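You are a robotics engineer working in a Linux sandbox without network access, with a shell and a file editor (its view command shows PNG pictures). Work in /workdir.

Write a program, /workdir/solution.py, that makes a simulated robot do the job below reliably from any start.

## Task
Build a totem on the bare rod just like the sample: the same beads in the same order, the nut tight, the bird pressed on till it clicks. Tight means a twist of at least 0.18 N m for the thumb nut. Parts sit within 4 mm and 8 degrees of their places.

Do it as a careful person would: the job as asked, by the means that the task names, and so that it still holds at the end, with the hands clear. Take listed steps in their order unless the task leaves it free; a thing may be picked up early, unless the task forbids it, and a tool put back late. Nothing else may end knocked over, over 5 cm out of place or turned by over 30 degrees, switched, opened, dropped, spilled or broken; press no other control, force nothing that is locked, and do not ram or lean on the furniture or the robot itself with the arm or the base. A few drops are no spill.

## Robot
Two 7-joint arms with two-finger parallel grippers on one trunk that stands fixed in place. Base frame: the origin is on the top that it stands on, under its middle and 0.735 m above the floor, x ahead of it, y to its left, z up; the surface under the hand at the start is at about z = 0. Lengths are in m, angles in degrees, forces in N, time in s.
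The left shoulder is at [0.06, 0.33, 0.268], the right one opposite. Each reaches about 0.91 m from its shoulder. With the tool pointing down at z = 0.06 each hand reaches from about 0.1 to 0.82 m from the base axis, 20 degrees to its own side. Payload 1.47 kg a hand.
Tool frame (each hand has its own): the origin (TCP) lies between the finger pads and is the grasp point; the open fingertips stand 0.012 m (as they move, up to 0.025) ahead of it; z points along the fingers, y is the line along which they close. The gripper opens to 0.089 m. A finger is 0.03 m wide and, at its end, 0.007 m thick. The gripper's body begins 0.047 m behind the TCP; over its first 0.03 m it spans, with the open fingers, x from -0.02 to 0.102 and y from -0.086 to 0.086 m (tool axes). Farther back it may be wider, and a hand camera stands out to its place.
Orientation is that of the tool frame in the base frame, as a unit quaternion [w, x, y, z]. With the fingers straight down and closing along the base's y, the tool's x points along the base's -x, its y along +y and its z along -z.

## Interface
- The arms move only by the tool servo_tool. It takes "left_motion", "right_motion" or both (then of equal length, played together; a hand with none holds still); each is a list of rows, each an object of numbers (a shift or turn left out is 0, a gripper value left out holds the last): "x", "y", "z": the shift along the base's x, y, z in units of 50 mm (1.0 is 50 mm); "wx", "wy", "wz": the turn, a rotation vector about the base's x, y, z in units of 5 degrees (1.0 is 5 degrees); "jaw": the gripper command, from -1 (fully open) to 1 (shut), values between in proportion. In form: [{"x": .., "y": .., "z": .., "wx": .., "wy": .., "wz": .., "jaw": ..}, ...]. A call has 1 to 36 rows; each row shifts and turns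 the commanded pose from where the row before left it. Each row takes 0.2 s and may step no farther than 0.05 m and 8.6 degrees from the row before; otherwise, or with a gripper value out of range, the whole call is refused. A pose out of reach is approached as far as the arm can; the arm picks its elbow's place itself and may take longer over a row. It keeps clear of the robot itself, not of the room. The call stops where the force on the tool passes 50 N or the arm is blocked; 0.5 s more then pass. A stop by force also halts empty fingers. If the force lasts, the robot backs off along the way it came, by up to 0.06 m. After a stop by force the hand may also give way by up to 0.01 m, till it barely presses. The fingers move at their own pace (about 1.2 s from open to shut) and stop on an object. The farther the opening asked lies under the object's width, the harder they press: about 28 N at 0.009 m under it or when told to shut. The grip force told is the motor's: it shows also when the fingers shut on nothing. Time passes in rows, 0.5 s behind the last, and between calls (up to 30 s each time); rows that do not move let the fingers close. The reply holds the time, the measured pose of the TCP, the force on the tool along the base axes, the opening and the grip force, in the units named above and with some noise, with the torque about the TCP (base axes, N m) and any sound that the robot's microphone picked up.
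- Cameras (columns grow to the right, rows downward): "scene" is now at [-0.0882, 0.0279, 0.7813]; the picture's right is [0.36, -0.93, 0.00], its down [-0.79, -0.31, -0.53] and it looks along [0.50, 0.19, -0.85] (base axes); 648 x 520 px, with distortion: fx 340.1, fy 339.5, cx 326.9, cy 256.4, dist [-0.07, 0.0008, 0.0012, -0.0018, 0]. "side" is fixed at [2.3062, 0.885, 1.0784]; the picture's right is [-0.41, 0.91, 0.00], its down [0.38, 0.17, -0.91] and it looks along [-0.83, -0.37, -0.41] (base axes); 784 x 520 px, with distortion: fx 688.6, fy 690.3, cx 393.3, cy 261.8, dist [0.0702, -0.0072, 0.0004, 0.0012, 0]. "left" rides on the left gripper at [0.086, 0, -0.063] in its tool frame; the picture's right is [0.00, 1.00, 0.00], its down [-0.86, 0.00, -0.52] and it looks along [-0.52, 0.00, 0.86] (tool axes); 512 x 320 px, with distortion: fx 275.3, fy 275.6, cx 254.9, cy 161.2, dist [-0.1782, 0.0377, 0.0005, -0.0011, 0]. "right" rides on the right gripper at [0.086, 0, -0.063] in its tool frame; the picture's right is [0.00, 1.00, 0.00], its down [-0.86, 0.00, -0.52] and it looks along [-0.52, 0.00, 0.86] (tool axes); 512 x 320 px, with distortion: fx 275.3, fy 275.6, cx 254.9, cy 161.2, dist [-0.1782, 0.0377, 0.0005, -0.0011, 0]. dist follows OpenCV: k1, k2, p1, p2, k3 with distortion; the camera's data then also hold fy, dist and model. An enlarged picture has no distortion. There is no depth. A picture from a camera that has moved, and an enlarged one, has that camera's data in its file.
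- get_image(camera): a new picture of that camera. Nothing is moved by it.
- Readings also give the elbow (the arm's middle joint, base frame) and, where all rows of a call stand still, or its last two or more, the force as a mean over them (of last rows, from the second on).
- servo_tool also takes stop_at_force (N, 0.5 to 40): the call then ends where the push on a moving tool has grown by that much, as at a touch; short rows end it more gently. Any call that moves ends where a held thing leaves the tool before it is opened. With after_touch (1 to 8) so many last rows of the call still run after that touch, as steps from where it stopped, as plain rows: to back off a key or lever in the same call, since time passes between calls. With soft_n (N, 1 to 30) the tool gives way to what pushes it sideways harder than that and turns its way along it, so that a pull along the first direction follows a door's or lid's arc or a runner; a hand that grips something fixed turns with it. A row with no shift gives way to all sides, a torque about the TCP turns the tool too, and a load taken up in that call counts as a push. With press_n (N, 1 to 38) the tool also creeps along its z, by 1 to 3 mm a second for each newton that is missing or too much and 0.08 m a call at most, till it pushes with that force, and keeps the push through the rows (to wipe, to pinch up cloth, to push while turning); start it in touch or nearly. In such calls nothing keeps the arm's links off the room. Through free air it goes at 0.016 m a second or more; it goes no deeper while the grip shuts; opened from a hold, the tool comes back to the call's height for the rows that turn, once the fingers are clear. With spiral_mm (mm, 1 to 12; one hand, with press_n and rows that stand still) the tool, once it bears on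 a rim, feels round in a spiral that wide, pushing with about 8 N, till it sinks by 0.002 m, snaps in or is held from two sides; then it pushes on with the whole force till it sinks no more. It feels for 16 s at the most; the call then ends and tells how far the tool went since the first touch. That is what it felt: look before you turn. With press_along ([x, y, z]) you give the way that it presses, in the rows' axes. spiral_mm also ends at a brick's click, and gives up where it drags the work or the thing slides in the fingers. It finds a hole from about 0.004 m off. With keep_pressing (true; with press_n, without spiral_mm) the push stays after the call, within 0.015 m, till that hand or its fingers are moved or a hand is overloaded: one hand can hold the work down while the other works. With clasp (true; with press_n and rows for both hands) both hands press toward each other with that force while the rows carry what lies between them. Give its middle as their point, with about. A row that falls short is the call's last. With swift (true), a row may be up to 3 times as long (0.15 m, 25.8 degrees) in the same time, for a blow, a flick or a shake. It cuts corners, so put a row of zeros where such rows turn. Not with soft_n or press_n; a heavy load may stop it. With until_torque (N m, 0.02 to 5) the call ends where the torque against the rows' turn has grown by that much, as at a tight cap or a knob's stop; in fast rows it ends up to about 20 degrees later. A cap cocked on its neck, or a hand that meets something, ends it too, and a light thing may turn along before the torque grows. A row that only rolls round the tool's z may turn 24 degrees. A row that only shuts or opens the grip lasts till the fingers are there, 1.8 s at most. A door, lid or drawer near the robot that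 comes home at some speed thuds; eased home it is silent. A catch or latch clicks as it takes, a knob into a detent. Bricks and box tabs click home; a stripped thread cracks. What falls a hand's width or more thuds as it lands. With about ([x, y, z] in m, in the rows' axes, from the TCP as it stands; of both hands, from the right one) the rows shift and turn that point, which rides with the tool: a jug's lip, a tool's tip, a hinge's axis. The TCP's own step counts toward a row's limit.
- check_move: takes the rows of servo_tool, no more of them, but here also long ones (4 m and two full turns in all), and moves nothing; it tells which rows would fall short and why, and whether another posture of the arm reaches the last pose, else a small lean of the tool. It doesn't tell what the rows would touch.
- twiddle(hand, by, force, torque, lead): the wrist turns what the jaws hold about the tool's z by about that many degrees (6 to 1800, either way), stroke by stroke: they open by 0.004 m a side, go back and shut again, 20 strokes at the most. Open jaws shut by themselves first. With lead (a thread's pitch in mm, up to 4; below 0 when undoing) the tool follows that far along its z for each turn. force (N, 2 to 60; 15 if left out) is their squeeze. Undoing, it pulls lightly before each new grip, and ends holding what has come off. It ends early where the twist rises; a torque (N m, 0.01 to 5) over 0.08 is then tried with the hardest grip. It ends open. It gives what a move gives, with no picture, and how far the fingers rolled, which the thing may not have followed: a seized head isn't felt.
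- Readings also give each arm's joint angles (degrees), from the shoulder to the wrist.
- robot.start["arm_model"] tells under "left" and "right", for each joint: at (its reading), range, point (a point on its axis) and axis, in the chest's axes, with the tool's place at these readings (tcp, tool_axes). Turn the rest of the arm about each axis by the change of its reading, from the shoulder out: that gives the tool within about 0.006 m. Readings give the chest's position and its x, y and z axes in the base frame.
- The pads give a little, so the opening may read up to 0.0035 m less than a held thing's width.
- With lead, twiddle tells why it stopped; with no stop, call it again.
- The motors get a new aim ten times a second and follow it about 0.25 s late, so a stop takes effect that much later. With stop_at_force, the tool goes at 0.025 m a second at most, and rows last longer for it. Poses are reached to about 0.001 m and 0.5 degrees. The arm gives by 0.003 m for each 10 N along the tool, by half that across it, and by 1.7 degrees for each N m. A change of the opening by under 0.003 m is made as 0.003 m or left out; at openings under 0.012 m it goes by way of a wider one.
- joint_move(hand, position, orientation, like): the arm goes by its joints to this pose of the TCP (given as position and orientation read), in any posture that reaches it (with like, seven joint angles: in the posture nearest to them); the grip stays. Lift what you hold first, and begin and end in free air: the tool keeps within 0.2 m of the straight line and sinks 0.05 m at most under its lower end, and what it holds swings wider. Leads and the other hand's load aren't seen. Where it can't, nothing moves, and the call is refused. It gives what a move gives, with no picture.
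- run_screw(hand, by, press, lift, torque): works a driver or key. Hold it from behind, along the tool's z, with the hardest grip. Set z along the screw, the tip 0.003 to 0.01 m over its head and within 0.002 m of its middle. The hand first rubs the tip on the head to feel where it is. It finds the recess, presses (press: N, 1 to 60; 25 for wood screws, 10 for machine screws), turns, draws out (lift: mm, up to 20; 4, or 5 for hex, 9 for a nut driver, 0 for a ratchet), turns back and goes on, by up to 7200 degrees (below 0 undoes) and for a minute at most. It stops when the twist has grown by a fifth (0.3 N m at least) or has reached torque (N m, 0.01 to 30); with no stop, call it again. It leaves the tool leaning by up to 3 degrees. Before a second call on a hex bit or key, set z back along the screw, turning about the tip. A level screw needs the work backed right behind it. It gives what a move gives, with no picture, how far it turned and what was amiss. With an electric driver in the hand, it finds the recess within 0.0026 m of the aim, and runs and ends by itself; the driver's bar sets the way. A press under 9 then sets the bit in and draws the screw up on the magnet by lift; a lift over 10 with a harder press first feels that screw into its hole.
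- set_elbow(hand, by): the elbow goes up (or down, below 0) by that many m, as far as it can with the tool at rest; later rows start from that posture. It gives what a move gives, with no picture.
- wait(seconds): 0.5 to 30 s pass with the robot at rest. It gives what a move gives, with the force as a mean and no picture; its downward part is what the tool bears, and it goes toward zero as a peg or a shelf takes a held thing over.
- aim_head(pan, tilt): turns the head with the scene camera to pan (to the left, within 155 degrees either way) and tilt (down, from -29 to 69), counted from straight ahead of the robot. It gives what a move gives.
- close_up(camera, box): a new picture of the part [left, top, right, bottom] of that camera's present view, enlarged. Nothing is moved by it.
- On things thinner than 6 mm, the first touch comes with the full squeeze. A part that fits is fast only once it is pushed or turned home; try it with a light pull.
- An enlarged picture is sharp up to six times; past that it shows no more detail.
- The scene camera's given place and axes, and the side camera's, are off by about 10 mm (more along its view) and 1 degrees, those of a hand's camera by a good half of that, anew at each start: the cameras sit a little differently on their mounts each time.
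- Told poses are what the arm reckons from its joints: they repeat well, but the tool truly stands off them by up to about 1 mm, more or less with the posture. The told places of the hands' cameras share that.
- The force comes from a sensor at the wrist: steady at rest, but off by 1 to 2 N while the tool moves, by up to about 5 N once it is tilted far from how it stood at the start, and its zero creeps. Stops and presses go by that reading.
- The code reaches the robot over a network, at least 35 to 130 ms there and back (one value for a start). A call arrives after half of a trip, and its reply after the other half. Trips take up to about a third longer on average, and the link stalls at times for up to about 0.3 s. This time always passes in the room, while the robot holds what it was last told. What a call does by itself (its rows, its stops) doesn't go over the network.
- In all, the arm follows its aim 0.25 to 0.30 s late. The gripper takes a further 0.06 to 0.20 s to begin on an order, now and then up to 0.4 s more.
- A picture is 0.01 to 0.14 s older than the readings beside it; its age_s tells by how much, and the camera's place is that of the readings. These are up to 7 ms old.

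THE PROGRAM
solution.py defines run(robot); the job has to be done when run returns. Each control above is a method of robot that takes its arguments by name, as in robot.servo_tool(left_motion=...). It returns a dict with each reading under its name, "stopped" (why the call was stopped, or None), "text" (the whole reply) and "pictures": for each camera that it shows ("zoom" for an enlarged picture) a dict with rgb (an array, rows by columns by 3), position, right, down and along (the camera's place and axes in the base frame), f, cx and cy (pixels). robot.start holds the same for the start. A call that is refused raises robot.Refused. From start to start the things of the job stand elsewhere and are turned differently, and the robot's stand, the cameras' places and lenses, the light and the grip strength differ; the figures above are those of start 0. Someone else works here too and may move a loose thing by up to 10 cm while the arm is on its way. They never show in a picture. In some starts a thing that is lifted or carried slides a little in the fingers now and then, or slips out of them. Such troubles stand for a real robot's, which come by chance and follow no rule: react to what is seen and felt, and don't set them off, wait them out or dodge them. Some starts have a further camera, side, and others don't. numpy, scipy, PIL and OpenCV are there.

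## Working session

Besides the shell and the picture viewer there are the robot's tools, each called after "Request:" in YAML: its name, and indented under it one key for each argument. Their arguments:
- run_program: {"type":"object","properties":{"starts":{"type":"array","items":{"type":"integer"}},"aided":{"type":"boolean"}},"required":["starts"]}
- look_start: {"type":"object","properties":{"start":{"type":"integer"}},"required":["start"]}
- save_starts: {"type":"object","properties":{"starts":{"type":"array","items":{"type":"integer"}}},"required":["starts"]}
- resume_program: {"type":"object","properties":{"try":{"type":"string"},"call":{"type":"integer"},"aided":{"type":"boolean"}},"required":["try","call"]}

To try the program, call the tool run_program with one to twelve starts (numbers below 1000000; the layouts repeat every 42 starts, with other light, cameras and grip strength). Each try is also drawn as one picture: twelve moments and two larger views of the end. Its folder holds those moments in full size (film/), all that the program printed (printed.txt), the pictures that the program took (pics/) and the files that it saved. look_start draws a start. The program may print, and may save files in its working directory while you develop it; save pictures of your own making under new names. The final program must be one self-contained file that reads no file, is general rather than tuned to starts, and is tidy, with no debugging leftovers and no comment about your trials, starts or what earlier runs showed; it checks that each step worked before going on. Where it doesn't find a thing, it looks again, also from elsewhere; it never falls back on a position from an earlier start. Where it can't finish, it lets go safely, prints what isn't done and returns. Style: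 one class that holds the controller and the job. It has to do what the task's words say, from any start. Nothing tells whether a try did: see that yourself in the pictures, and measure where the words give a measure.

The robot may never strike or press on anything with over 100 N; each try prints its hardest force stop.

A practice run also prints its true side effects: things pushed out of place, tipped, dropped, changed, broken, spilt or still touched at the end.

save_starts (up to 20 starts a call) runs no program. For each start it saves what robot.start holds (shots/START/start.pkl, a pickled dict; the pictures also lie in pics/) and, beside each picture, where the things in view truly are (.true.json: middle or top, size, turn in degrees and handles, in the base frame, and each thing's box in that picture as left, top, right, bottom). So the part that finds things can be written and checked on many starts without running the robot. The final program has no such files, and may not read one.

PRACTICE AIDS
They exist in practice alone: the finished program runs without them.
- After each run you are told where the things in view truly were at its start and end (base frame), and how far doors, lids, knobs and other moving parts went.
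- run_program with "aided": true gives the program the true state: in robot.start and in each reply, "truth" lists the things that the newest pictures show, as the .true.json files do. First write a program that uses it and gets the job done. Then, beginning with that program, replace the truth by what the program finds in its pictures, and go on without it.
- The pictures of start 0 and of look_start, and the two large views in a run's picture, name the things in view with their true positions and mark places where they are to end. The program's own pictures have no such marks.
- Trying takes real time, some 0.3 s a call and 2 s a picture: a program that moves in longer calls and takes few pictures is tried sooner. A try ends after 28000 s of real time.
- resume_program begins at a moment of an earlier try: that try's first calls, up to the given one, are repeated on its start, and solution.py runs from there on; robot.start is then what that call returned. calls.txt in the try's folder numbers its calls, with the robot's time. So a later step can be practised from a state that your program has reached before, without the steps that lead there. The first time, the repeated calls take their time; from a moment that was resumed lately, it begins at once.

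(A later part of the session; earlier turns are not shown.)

```bash
cd /workdir; sed -n 1,520p solution.py
```

```text
"""Builds a bead totem like the sample: reads it, threads the beads, screws the nut tight and clicks the bird on."""
from itertools import product
from types import SimpleNamespace as Record

import cv2
import numpy as np
from scipy.spatial.transform import Rotation


class TotemBuilder:
    """Controller and job. Lengths are in metres, joint angles in radians, directions of the tool in degrees."""

    HANDS = ("left", "right")
    UP = np.array([0.0, 0.0, 1.0])
    FULL_OPENING = 0.0888
    JOINT_EFFORT = np.array([1, 1, 1, 1, 0.7, 0.7, 0.3])
    CAMERA_PLACE, CAMERA_PITCH = np.array([0.086, 0.0, -0.063]), 31.2

    # The right arm's links with all joints at zero, from its shoulder: link, both ends, radius. The left is mirrored.
    LINKS = (
        (0, (0, 0, -0.22), (0, 0, 0), 0.056), (0, (0, 0, 0), (0, 0.03, 0), 0.054),
        (1, (0, 0.074, 0), (0, 0.074, 0.125), 0.052), (1, (0, 0.07, 0.125), (0, 0, 0.13), 0.054),
        (1, (0, 0, 0.07), (0, 0, 0.21), 0.05),
        (2, (0, 0, 0.21), (0.0525, 0, 0.293), 0.054), (2, (0.0525, -0.04, 0.293), (0.0525, 0.005, 0.293), 0.054),
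        (3, (0.0525, -0.078, 0.293), (-0.025, -0.07, 0.365), 0.052),
        (3, (-0.025, -0.06, 0.365), (-0.025, 0, 0.375), 0.05), (3, (-0.025, 0, 0.375), (-0.025, 0, 0.5), 0.047),
        (4, (-0.025, 0, 0.5), (-0.025, -0.05, 0.58), 0.04), (4, (-0.025, -0.05, 0.58), (-0.025, -0.05, 0.636), 0.042),
        (5, (-0.025, -0.02, 0.636), (-0.025, 0.02, 0.636), 0.045),
        (5, (-0.025, 0.02, 0.636), (-0.101, 0, 0.636), 0.046), (5, (-0.101, 0, 0.625), (-0.101, 0, 0.71), 0.044),
    )
    # Balls (x, y, z, radius) in the tool frame that cover the gripper's body and its camera.
    PALM = (
        (0, 0.03, -0.075, 0.03), (0, -0.03, -0.075, 0.03), (0, 0, -0.075, 0.03), (0, 0.02, -0.11, 0.036),
        (0, -0.02, -0.11, 0.036), (0, 0, -0.15, 0.046), (-0.042, 0, -0.1, 0.027), (0.088, 0, -0.078, 0.022),
        (0.058, 0, -0.108, 0.014),
    )
    # The room that each link keeps, times a care factor: the lower one is used only where nothing else reaches.
    CARES = (1, 0.5)
    MARGINS = np.array([0.006, 0.006, 0.012, 0.012, 0.012, 0.012, 0.008, 0.003])
    # The head's mast: foot, top and radius.
    MAST = (((0, 0, 0), (0.02, 0, 0.1), 0.06), ((0.04, 0, 0.1), (-0.09, 0.02, 0.62), 0.04),
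            ((-0.09, 0.02, 0.62), (-0.09, 0.02, 0.8), 0.06))

    BASE_SIDE, BASE_TOP, ROD_TOP, TOTEM_TOP = 0.128, 0.045, 0.288, 0.328
    NUT_TRAVEL, BIRD_FOOT = 0.007, 0.278
    STROKE = 100
    # Headings to look from: the handiest of all first, then each third of the circle.
    SIDES = (range(0, 360, 20), range(0, 120, 20), range(120, 240, 20), range(240, 360, 20))

    # Turned things: colours (brass may glare) and outline as (radius, height) in mm from the foot up.
    TURNED = {
        "ball": ("teal", ((12.3, 0), (16.6, 3), (19.7, 7), (22.1, 11.5), (23.3, 16), (23.7, 20))),
        "saucer": ("yellow", ((13, 0), (19.5, 1.6), (25.5, 4), (27.7, 7.5), (27.8, 9))),
        "melon": ("red", ((14.1, 0), (19.5, 4), (21.9, 10), (22.6, 18))),
        "drum": ("grey", ((16.8, 0), (19.2, 0.8), (20.2, 3), (20.3, 15))),
        "diamond": ("blue", ((13.3, 0), (23.2, 10), (25.3, 13), (25.4, 15))),
        "berry": ("orange", ((11.8, 0), (14.2, 3), (16.8, 7.5), (17.7, 13.5))),
        "barrel": ("blue", ((12.9, 0), (17.4, 12), (18.2, 23))),
        "bell": ("green", ((23.3, 0), (25, 1.5), (25.4, 7), (24.1, 16), (21.6, 24), (17.3, 31), (12.5, 34))),
        "cone": ("yellow", ((20, 0), (23.4, 2), (23.8, 6), (11.4, 31))),
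        "nut": ("yellow grey", ((8.5, 0), (14.9, 6), (14.9, 13), (14, 14))),
    }
    # From above, the nut's flanks merge with its shadow, so it looks slimmer.
    SLIM_NUT = ((10, 0), (14.2, 10), (14.2, 14))
    # The tilts at which a thing can come to rest after a fall.
    TUMBLED = {
        "ball": (45, 67, 90), "melon": (72, 90), "drum": (90,), "diamond": (42,), "berry": (50, 70, 90),
        "barrel": (90,), "bell": (105, 128, 180), "cone": (117, 180), "nut": (50, 90, 180), "bird": (0, 60, 168),
    }
    FASTENERS = ("nut", "bird")
    ONE_WAY_UP = ("bell", "cone", "nut", "bird")
    # Each colour is a stretch in the plane of log(red / green) and log(blue / green).
    COLOURS = {
        "wood": ((0.18, -0.3), (0.33, -0.55)), "grey": ((0, 0), (0.06, -0.12)), "teal": ((-0.25, -0.1), (-1.3, -0.1)),
        "green": ((-0.25, -0.4), (-0.8, -0.75)), "blue": ((-0.1, 0.25), (-0.7, 0.8)),
        "pink": ((0.3, 0.12), (0.7, 0.25)), "red": ((0.6, -0.12), (1.4, -0.35)),
        "orange": ((0.52, -0.62), (0.8, -1.3)), "yellow": ((0.12, -0.65), (0.35, -1.7)),
    }
    WOOD, GREY = 0, 1
    WOOD_TINT = np.exp([0.215, 0, -0.36])
    SURE_MATCH, GOOD_MATCH, FAIR_MATCH = 0.55, 0.4, 0.3
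    # How far a fit may move a thing: along x, y, z and about x, y, z.
    RESTING = np.array([0.02, 0.02, 0.0001, 0.001, 0.001, 0.3])
    LEANING = np.array([0.02, 0.02, 0.001, 0.15, 0.15, 0.3])
    THREADED = np.array([0.002, 0.002, 0.003, 0.02, 0.02, 0.3])
    UPRIGHT_ROD = np.array([0.004, 0.004, 0.003, 0.015, 0.015, 0.001])
    MOUNTED = np.array([0.001, 0.001, 0.002, 0.0017, 0.0017, 0.0017])
    SLIDING = np.array([0.0003, 0.0003, 0.01, 0.05, 0.05, 0.05])

    def __init__(self, robot):
        self.robot = robot
        self.state = robot.start
        self.arms = {hand: self.load_arm(hand) for hand in self.HANDS}
        self.dice = np.random.default_rng(0)
        self.kinds = self.catalogue()
        self.mounts = {hand: np.zeros(6) for hand in self.HANDS}
        self.balance = {}
        self.things = {}
        self.held = dict.fromkeys(self.HANDS)
        self.table = [arm.point[0] for arm in self.arms.values()]
        self.astray = None
        self.taken_at = None
        self.threaded = []
        self.topmost = None
        self.snapped = False

    # ------------------------------------------------------------------ readings and moves

    @staticmethod
    def require(condition, trouble):
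        if not condition:
            raise RuntimeError(trouble)

    def pose(self, hand):
        w, x, y, z = self.state[hand + "_orientation"]
        return np.array(self.state[hand + "_position"]), Rotation.from_quat([x, y, z, w]).as_matrix()

    def joints(self, hand):
        return np.radians(self.state[hand + "_joint angles"])

    def opening(self, hand):
        return self.state[hand + "_opening"]

    def force(self, hand):
        return np.array(self.state[hand + "_wrist_force"])

    def torque(self, hand):
        return np.array(self.state[hand + "_ft_torque"])

    def holds(self, hand):
        return self.opening(hand) > 0.015 and self.state[hand + "_grasp_force"] > 6

    def command(self, control, **arguments):
        """Runs one of the robot's controls, keeps its readings and listens for the bird's click."""
        self.state = getattr(self.robot, control)(**arguments)
        self.snapped |= any(line.startswith("heard") and "snap" in line for line in self.state["text"].splitlines())
        return self.state

    def servo(self, hand, rows, **options):
        return self.command("servo_tool", **{hand + "_motion": rows}, **options)

    def shift(self, hand, by, spin=(0, 0, 0), step=0.03, **options):
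        """Moves the tool straight by a shift and a rotation vector. False if the move was stopped."""
        by, spin = np.asarray(by, float), np.degrees(spin)
        count = int(max(np.linalg.norm(by) / step, np.linalg.norm(spin) / 8)) + 1
        row = dict(zip(("x", "y", "z", "wx", "wy", "wz"), map(float, np.r_[by / 0.05, spin / 5] / count)))
        return not any(self.servo(hand, [row] * min(36, count - done), **options)["stopped"]
                       for done in range(0, count, 36))

    def move(self, hand, p, R=None, **options):
        """Moves the tool straight to a pose. False if the move was stopped."""
        at, axes = self.pose(hand)
        return self.shift(hand, p - at, self.spin(axes, axes if R is None else R), **options)

    def grip(self, hand, opening):
        self.servo(hand, [{"jaw": float(np.clip(1 - 2 * opening / self.FULL_OPENING, -1, 1))}])

    def travel(self, hand, start, goal):
        """Goes between two postures in legs short enough that the joints move evenly. False if the robot refuses."""
        wrist = 0.8 if min(start[5], goal[5]) > 0.35 else 0.25
        legs = int((np.abs(goal - start) / [0.6, 0.6, 0.6, 0.6, 0.8, wrist, 2.0]).max()) + 1
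        q = np.linspace(start, goal, legs + 1)
        for last, posture, p, R in zip(q, q[1:], *self.forward(hand, q[1:])[:2]):
            try:
                reply = self.command("joint_move", hand=hand, position=p.tolist(), like=np.degrees(posture).tolist(),
                                     orientation=np.roll(Rotation.from_matrix(R).as_quat(), 1).tolist())
                self.require(not reply["stopped"], reply["stopped"])
            except self.robot.Refused:
                half = (last + posture) / 2
                if np.abs(posture - last).max() < 0.15 or not (self.travel(hand, last, half)
                                                               and self.travel(hand, half, posture)):
                    return False
        return True

    # ------------------------------------------------------------------ kinematics

    @staticmethod
    def turn(axis, degrees):
        """Rotation matrix (or a stack of them) about one coordinate axis."""
        angle = np.radians(np.asarray(degrees, float))
        return Rotation.from_rotvec(angle[..., None] * np.eye(3)["xyz".index(axis)]).as_matrix()

    @staticmethod
    def spin(before, after):
        """Rotation vector (or a stack of them) that turns one set of axes into another."""
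        E = after @ np.swapaxes(before, -1, -2)
        sine = (E[..., [2, 0, 1], [1, 2, 0]] - E[..., [1, 2, 0], [2, 0, 1]]) / 2
        size = np.linalg.norm(sine, axis=-1, keepdims=True) + 1e-12
        return sine / size * np.arctan2(size, (np.trace(E, axis1=-2, axis2=-1)[..., None] - 1) / 2)

    def facing(self, yaw, tilt=0.0):
        """Tool axes with the fingers down, leaning by tilt toward the heading yaw; the camera looks that way."""
        return self.turn("z", yaw) @ self.turn("y", 180 - np.asarray(tilt, float))

    @staticmethod
    def balls_along(capsules):
        """Rows of (x, y, z, radius) that fill the given capsules."""
        return np.vstack([np.linspace((*a, r), (*b, r), 2 + int(np.linalg.norm(np.subtract(a, b)) / r))
                          for a, b, r in capsules])

    def load_arm(self, hand):
        """The arm's model, turned back to the posture with all joints at zero."""
        model = self.robot.start["arm_model"][hand]
        chest = np.array(self.state["chest position"])
        axis = np.array(model["axis"]) / np.linalg.norm(model["axis"], axis=1, keepdims=True)
        told = Record(point=np.array(model["point"]) + chest, axis=axis)
        R, t = (part[0] for part in self.chain(told, -np.radians([model["at"]])))
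        arm = Record(point=np.einsum("jab,jb->ja", R, told.point) + t, axis=np.einsum("jab,jb->ja", R, axis),
                     tcp=R[6] @ (model["tcp"] + chest) + t[6], tool=R[6] @ np.transpose(model["tool_axes"]),
                     range=np.radians(model["range"]))
        groups = [self.balls_along([capsule[1:]]) for capsule in self.LINKS]
        arm.link = np.concatenate([[capsule[0]] * len(group) for capsule, group in zip(self.LINKS, groups)])
        arm.balls = np.vstack(groups) * [1, np.sign(arm.axis[0, 2]), 1, 1] + [*arm.point[0], 0]
        return arm

    @staticmethod
    def chain(arm, q):
        """Rotation and shift of each link for a stack of postures."""
        R, t = np.empty((len(q), 7, 3, 3)), np.empty((len(q), 7, 3))
        last_R, last_t = np.eye(3), np.zeros(3)
        for j in range(7):
            K = np.cross(np.eye(3), arm.axis[j])
            step = np.eye(3) + np.sin(q[:, j, None, None]) * K + (1 - np.cos(q[:, j, None, None])) * (K @ K)
            t[:, j] = last_t = last_t + (last_R @ (arm.point[j] - step @ arm.point[j])[..., None])[..., 0]
            R[:, j] = last_R = last_R @ step
        return R, t

    def forward(self, hand, q):
        """Tool position, tool axes and Jacobian for a stack of postures."""
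        arm = self.arms[hand]
        R, t = self.chain(arm, q)
        p = R[:, 6] @ arm.tcp + t[:, 6]
        axis = (R @ arm.axis[..., None])[..., 0]
        lever = p[:, None] - (R @ arm.point[..., None])[..., 0] - t
        return p, R[:, 6] @ arm.tool, np.concatenate([np.cross(axis, lever), axis], axis=2).transpose(0, 2, 1)

    def newton(self, hand, q, p, R, damping, fixed_swivel=False):
        """One least-motion step toward the poses, as the robot's own servo takes it; also the error before it."""
        at, axes, J = self.forward(hand, q)
        error = np.hstack([p - at, self.spin(axes, R)])
        if fixed_swivel:
            J[:, :, 2] = 0
        Jt = J.transpose(0, 2, 1)
        step = (Jt @ np.linalg.solve(J @ Jt + damping * np.eye(6), error[..., None]))[..., 0]
        return q + step / np.maximum(1, np.abs(step).max(axis=1, keepdims=True) / 0.5), np.linalg.norm(error, axis=1)

    def slack(self, hand, q):
        """Degrees left before a joint nears its end or the arm is stretched."""
        low, high = self.arms[hand].range.T
        to_end = np.degrees(np.minimum(q - low, high - q)).min(axis=-1)
        return np.minimum(to_end - 14, np.degrees(q[..., 3]) - 32)

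    def postures(self, hand, p, R, flipped):
        """Postures that reach the poses, and their poses' indices. The elbow varies, and the wrist may be flipped."""
        arm = self.arms[hand]
        side = np.sign(arm.axis[0, 2])
        plain = [[-swivel / 2, 25, swivel, 100, wrist, 70, 0]
                 for swivel in (-110, -70, -35, 0, 35, 70, 110) for wrist in (-40, 40)]
        turned = [[150 * way, -25, -150 * way, 100, 0, 70, 0] for way in (-1, 1)]
        flips = [[-swivel / 2, 25, swivel, 140, np.copysign(145, swivel), -45, 0] for swivel in (-70, -35, 35, 70)]
        seeds = np.radians(plain + turned + flips * flipped)
        index = np.repeat(np.arange(len(p)), len(seeds) + 1)
        p, R = p[index], R[index]
        q = np.tile(np.vstack([seeds, self.joints(hand)]), (len(index) // (len(seeds) + 1), 1))
        reach = p - 0.25 * R[:, :, 2] - arm.point[0]
        aimed = np.arange(len(q)) % (len(seeds) + 1) < len(seeds)
        q[:, 0] += aimed * side * np.arctan2(reach[:, 1], reach[:, 0])
        twist = self.forward(hand, q)[1].transpose(0, 2, 1) @ R
        q[:, 6] += side * np.arctan2(twist[:, 1, 0] - twist[:, 0, 1], twist[:, 0, 0] + twist[:, 1, 1])
        for damping in [1e-2] * 8 + [1e-3] * 6 + [1e-5] * 6:
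            q, error = self.newton(hand, q, p, R, damping, fixed_swivel=True)
        q = (q + np.pi) % (2 * np.pi) - np.pi
        good = (error < 1e-3) & (self.slack(hand, q) > 0)
        _, first = np.unique(np.c_[index, np.round(q * 4)][good], axis=0, return_index=True)
        return q[good][first], index[good][first]

    def settle(self, hand, q):
        """The postures that twiddling draws these into: the same poses, with the joints as near to zero as may be."""
        p, R, _ = self.forward(hand, q)
        for pull in [0.4] * 12 + [0] * 2:
            idle = np.linalg.svd(self.forward(hand, q)[2])[2][:, -1]
            q = self.newton(hand, q - pull * idle * (idle * q).sum(axis=1, keepdims=True), p, R, 1e-6)[0]
        return q

    def follow(self, hand, q, p, R):
        """Postures along straight tool moves from q to the poses, and which of the moves the arm can make."""
        p0, R0, _ = self.forward(hand, q)
        spin = self.spin(R0, R)
        steps = int(max(np.linalg.norm(p - p0, axis=1).max() / 0.02, np.linalg.norm(spin, axis=1).max() / 0.12)) + 1
        path, able = [q], np.ones(len(q), bool)
        for share in np.linspace(0, 1, steps + 1)[1:]:
            aim = p0 + share * (p - p0), Rotation.from_rotvec(share * spin).as_matrix() @ R0
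            for _ in range(3):
                q, error = self.newton(hand, q, *aim, 1e-6)
            able &= (error < 1e-3) & (np.abs(q - path[-1]).max(axis=1) < 0.3)
            path.append(q)
        return np.stack(path, axis=1), able

    # ------------------------------------------------------------------ clearance

    @staticmethod
    def fingertip(opening):
        """How far the fingertips stand ahead of the TCP at this opening."""
        return 0.055 * np.sqrt(1 - (opening / 0.112 - 0.148) ** 2) - 0.030

    def hand_balls(self, opening, load):
        """Balls in the tool frame for the gripper and its load, and their links (6: palm, 7: fingers and load)."""
        tip, half = self.fingertip(opening), opening / 2
        fine = [(x, side * (half + 0.004), tip - back, 0.007)
                for side in (-1, 1) for x in (-0.01, 0.01) for back in (0.006, 0.02, 0.034)]
        fine += [(0, side * y, tip - back, 0.015)
                 for side in (-1, 1) for y, back in ((half + 0.013, 0.055), (0.04 + 0.38 * opening, 0.078))]
        if load:
            fine.append((*load.position, load.kind.reach))
        return np.array(fine + list(self.PALM)), np.repeat([7, 6], [len(fine), len(self.PALM)])

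    def body(self, hand, q, opening=None, load=None):
        """Centres and radii of the balls that cover an arm in a stack of postures, and their links."""
        arm = self.arms[hand]
        tool, tool_link = self.hand_balls(opening or self.opening(hand), load)
        link = np.r_[arm.link, tool_link]
        rest = np.vstack([arm.balls[:, :3], tool[:, :3] @ arm.tool.T + arm.tcp])
        R, t = self.chain(arm, q)
        centres = np.empty((len(q), len(link), 3))
        for j in range(7):
            mine = np.minimum(link, 6) == j
            centres[:, mine] = rest[mine] @ R[:, j].transpose(0, 2, 1) + t[:, j, None]
        return centres, np.r_[arm.balls[:, 3], tool[:, 3]], link

    def columns(self):
        """What stands on the table, as upright cylinders (name, x, y, radius, top)."""
        for name, thing in self.things.items():
            x, y, z = thing.position
            if name not in ("stand", "sample"):
                yield name, x, y, thing.kind.reach, z + (thing.kind.cloud @ thing.axes[2]).max()
                continue
            yield "base", x, y, 0.067, self.BASE_TOP
            for corner in ((1, 1), (1, -1), (-1, 1), (-1, -1)):
                yield "base", *(thing.position + 0.043 * thing.axes @ (*corner, 0))[:2], 0.031, self.BASE_TOP
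            if name == "sample" or "bird" in self.threaded:
                yield name, x, y, 0.03, self.TOTEM_TOP
            else:
                yield name, x, y, 0.006, self.ROD_TOP - 0.007
                yield name, x, y, 0.028, self.stack_top()

    @staticmethod
    def ball_gaps(centres, radii, others, other_radii):
        """Gap from each ball to the nearest of the other balls."""
        square = ((centres ** 2).sum(-1)[..., None] + (others ** 2).sum(-1)[..., None, :]
                  - 2 * centres @ np.swapaxes(others, -1, -2))
        return (np.sqrt(np.maximum(square, 0)) - other_radii).min(axis=-1) - radii

    def room_on_table(self, centres, radii, link, work=None, floor=0.0):
        """Gap from each ball to the table, or a floor above it, and what stands there. Fingers may touch the work."""
        x, y, z = np.moveaxis(centres, -1, 0)
        if not {"stand", "sample"} <= self.things.keys():
            floor = self.TOTEM_TOP
        room = np.where((link < 2) | ((link == 7) & (floor == 0)), 1, z - radii - floor)
        for name, cx, cy, radius, top in self.columns():
            out, above = np.hypot(x - cx, y - cy) - radius, z - top
            gap = np.where((out > 0) & (above > 0), np.hypot(out, above), np.maximum(out, above)) - radii
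            room = np.minimum(room, gap + ((link == 7) & (name == work or (name, work) == ("base", "stand"))))
        return room

    def clearance(self, hand, q, opening=None, load=None, care=1, **table):
        """Room to spare for each ball of the arm in each posture, beyond its margin."""
        shape = q.shape[:-1]
        centres, radii, link = self.body(hand, q.reshape(-1, 7), opening, load)
        room = self.room_on_table(centres, radii, link, **table)
        other = self.other(hand)
        others, other_radii, other_link = self.body(other, self.joints(other)[None], load=self.held[other])
        others = np.c_[others[0], other_radii + 0.02 * care * (other_link > 0)][other_radii > 0.01]
        robot = np.vstack([others, self.balls_along(self.MAST)])
        room = np.minimum(room, self.ball_gaps(centres, radii, robot[:, :3], robot[:, 3]))
        for far, near in ((link > 5, link < 4), ((link == 4) | (link == 5), link < 2)):
            to_itself = self.ball_gaps(centres[:, far], radii[far], centres[:, near], radii[near])
            room[:, far] = np.minimum(room[:, far], to_itself)
        # The room beyond the table is unseen, so the arms stay near their bases and the work.
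        known = np.array([*(arm.point[0, :2] for arm in self.arms.values()), (0.45, -0.1), (0.45, 0.25),
                          *(thing.position[:2] for thing in self.things.values())])
        room = np.minimum(room, 0.42 - 2 * radii - self.ball_gaps(centres[..., :2], radii, known, 0))
        return np.where(link == 0, 1, room - care * self.MARGINS[link]).reshape(*shape, -1)

    # ------------------------------------------------------------------ planning

    def route(self, hand, goal):
        """Postures to pass on a free way to the goal with the joints moving evenly, or None."""
        start = self.joints(hand)

        def room(q):
            return self.clearance(hand, q, load=self.held[hand], floor=0.05)

        need = np.minimum(0.02, room(np.array([start, goal])).min(axis=0) - 0.002)

        def free(a, b):
            steps = int(np.abs(a - b).max() / 0.05) + 2
            return all((room(np.linspace(a, b, steps)[first::4]) >= need).all() for first in range(min(4, steps)))

        if free(start, goal):
            return [goal]
        ends = np.array([start, goal])
        p, R, _ = self.forward(hand, ends)
        raised = [self.follow(hand, ends, p + [0, 0, rise], R)[0][:, -1] for rise in (0.08, 0.16, 0.24, 0.32)]
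        share = self.dice.uniform(0, 1, (600, 1))
        vias = start + share * (goal - start) + self.dice.normal(size=(600, 7)) * self.dice.uniform(0.1, 0.6, (600, 1))
        vias = np.vstack([*raised, vias])
        vias = vias[(self.slack(hand, vias) > -6) & (room(vias) >= np.maximum(need, 0.01)).all(axis=1)]
        detour = sum(np.linalg.norm((vias - end) * self.JOINT_EFFORT, axis=1) for end in ends)
        first, second = [], []
        for via in vias[np.argsort(detour)[:120]]:
            out, on = free(start, via), free(via, goal)
            if out and on:
                return [via, goal]
            if out or on:
                (first if out else second).append(via)
        pairs = sorted(((a, b) for a in first for b in second), key=lambda pair: np.linalg.norm(pair[0] - pair[1]))
        return next(([a, b, goal] for a, b in pairs[:120] if free(a, b)), None)

    def options(self, hand, poses, cost, opening=None, load=None, care=1, settled=False, **table):
        """Ways to take the tool straight through the poses, a list of (positions, axes) with a row for each choice.

        Yields the index of a choice and the posture that it starts from, the better ones first.
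        """
        balls, link = self.hand_balls(opening or self.opening(hand), load)
        centres = np.array([p[:, None] + balls[:, :3] @ R.transpose(0, 2, 1) for p, R in poses])
        fits = (self.room_on_table(centres, balls[:, 3], link, **table) > care * self.MARGINS[link]).all(axis=(0, 2))
        for level in np.unique(cost[fits] // 2):
            choices = np.flatnonzero(fits & (cost // 2 == level))
            q, index = self.postures(hand, poses[-1][0][choices], poses[-1][1][choices], flipped=care < 1)
            if settled and len(q):
                q = self.settle(hand, q)
            index, path, able = choices[index], q[:, None], True
            room, slack = np.full((2, len(q)), np.inf)
            for pose in [None, *poses[-2::-1]]:
                if not len(q):
                    break
                if pose:
                    path, able = self.follow(hand, q, pose[0][index], pose[1][index])
                gaps = self.clearance(hand, path[:, ::-2], opening, load, care, **table)
                room = np.minimum(room, gaps.min(axis=(1, 2)))
                slack, q = np.minimum(slack, self.slack(hand, path).min(axis=1)), path[:, -1]
                effort = np.linalg.norm((q - self.joints(hand)) * self.JOINT_EFFORT, axis=1)
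                price = cost[index] + 0.4 * effort + 80 * np.maximum(0.02 - room, 0) + 0.06 * np.maximum(12 - slack, 0)
                keep = np.argsort(price)
                keep = keep[(able & (room > 0) & (slack > 0))[keep]][:120]
                q, index, room, slack = q[keep], index[keep], room[keep], slack[keep]
            yield from zip(index[:5], q)

    def feasible(self, hand, poses, cost, **setting):
        return next(self.options(hand, poses, cost, **setting), None) is not None

    def go(self, hand, poses, cost, cares=CARES, **setting):
        """Takes a hand to the start of the best way through the poses (see options). Gives the choice, or None."""
        for care in cares:
            for index, q in self.options(hand, poses, cost, care=care, **setting):
                way = self.route(hand, q)
                if way and all(self.travel(hand, self.joints(hand), goal) for goal in way):
                    return index
        return None

    def other(self, hand):
        return self.HANDS[hand == "left"]

    def park(self, hand):
        """Folds an arm up beside its shoulder, turned away from the work. True if it was moved."""
        shoulder = self.arms[hand].point[0]
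        heading, out = (grid.ravel() for grid in np.meshgrid(np.arange(-15, 100, 15.0), (0.25, 0.3)))
        yaw = heading * np.sign(shoulder[1])
        p = self.turn("z", yaw)[:, :, 0] * out[:, None] + [*shoulder[:2], 0.42]
        if np.linalg.norm(p - self.pose(hand)[0], axis=1).min() < 0.01:
            return False
        return self.go(hand, [(p, self.facing(yaw + 180))], np.abs(heading - 60) / 20) is not None

    def watch(self, hand, target, distances, pitches, yaws=range(0, 360, 20)):
        """Points a hand's camera at the target, preferring the first distance and pitch (from straight down)."""
        distance, pitch, yaw = (grid.ravel() for grid in np.meshgrid(distances, pitches, yaws))
        R = self.facing(yaw, pitch - self.CAMERA_PITCH)
        p = target - distance[:, None] * self.facing(yaw, pitch)[:, :, 2] - R @ self.CAMERA_PLACE
        cost = np.abs(distance - distances[0]) * 20 + np.abs(pitch - pitches[0]) / 10
        return self.go(hand, [(p, R)], cost, cares=[1], floor=0.06) is not None

    # ------------------------------------------------------------------ shapes

    @staticmethod
    def lathe(outline, sides=32):
        """Points on the body that an outline of (radius, height) sweeps around z."""
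        angle = np.linspace(0, 2 * np.pi, sides, endpoint=False)
        return np.vstack([np.c_[r * np.cos(angle), r * np.sin(angle), np.full(sides, z)] for r, z in outline])

    def catalogue(self):
        """Each kind of thing as a union of convex point clouds, with z along its hole or rod.

        ends are the circles (radius, height) that close the hole or the rod. Loose things are centred on their middle,
        and grip is the point between the fingers that hold them.
        """
        def loose(name, colour, parts, hole, ends=(-1, 1), grip=(0, 0, 0)):
            height = np.ptp(np.vstack(parts)[:, 2]) / 1000
            parts = [part / 1000 - [0, 0, height / 2] for part in parts]
            cloud = np.vstack(parts)
            return Record(name=name, colours=[list(self.COLOURS).index(word) for word in colour.split()], parts=parts,
                          ends=[(hole, end * height / 2) for end in ends], cloud=cloud, heart=np.zeros(3),
                          grip=np.array(grip), height=height, reach=np.hypot(*cloud.T[:2]).max(),
                          width=2 * np.abs(cloud[:, 0] - grip[0]).max())

        kinds = []
        for name, (colour, outline) in self.TURNED.items():
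            if name not in self.ONE_WAY_UP:
                outline += tuple((r, 2 * outline[-1][1] - z) for r, z in outline[-2::-1])
            hole, grip = 0.0042 if name == "nut" else 0.00475, {"nut": 0.003, "bell": -0.01}.get(name, 0)
            kinds.append(loose(name, colour, [self.lathe(outline)], hole, grip=(0, 0, grip)))
        kinds.append(loose("slim nut", "yellow", [self.lathe(self.SLIM_NUT)], 0.0042))
        ball = self.lathe([(np.sin(a), np.cos(a)) for a in np.linspace(0, np.pi, 13)], 24)
        tail = np.array([(-19.6, 5.6, 26.3), (-16.2, 5.6, 31.3), (-33, 7, 38.5), (-32.2, 7, 39.7)])
        socket, head = self.lathe(((10, 0), (10, 9.8), (7.8, 17))), ball * 8.2 + (15, 0, 39.5)
        trunk = ball * (19.8, 11.8, 12) @ self.turn("y", 9.6) + (-0.9, 0, 25.3)
        bird = [socket, trunk, head, np.vstack([tail, tail * (1, -1, 1)])]
        kinds.append(loose("bird", "pink", bird, 0.004, ends=(-1,), grip=(-0.002, 0, 0.012)))
        corners = np.array([(x, y, z) for x in (-1, 1) for y in (-1, 1) for z in (-1, 1)])
        half = np.array([self.BASE_SIDE, self.BASE_SIDE, self.BASE_TOP]) / 2
        block = np.vstack([corners * (half - 0.0027 * (1 - face)) + [0, 0, half[2]] for face in np.eye(3)])
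```

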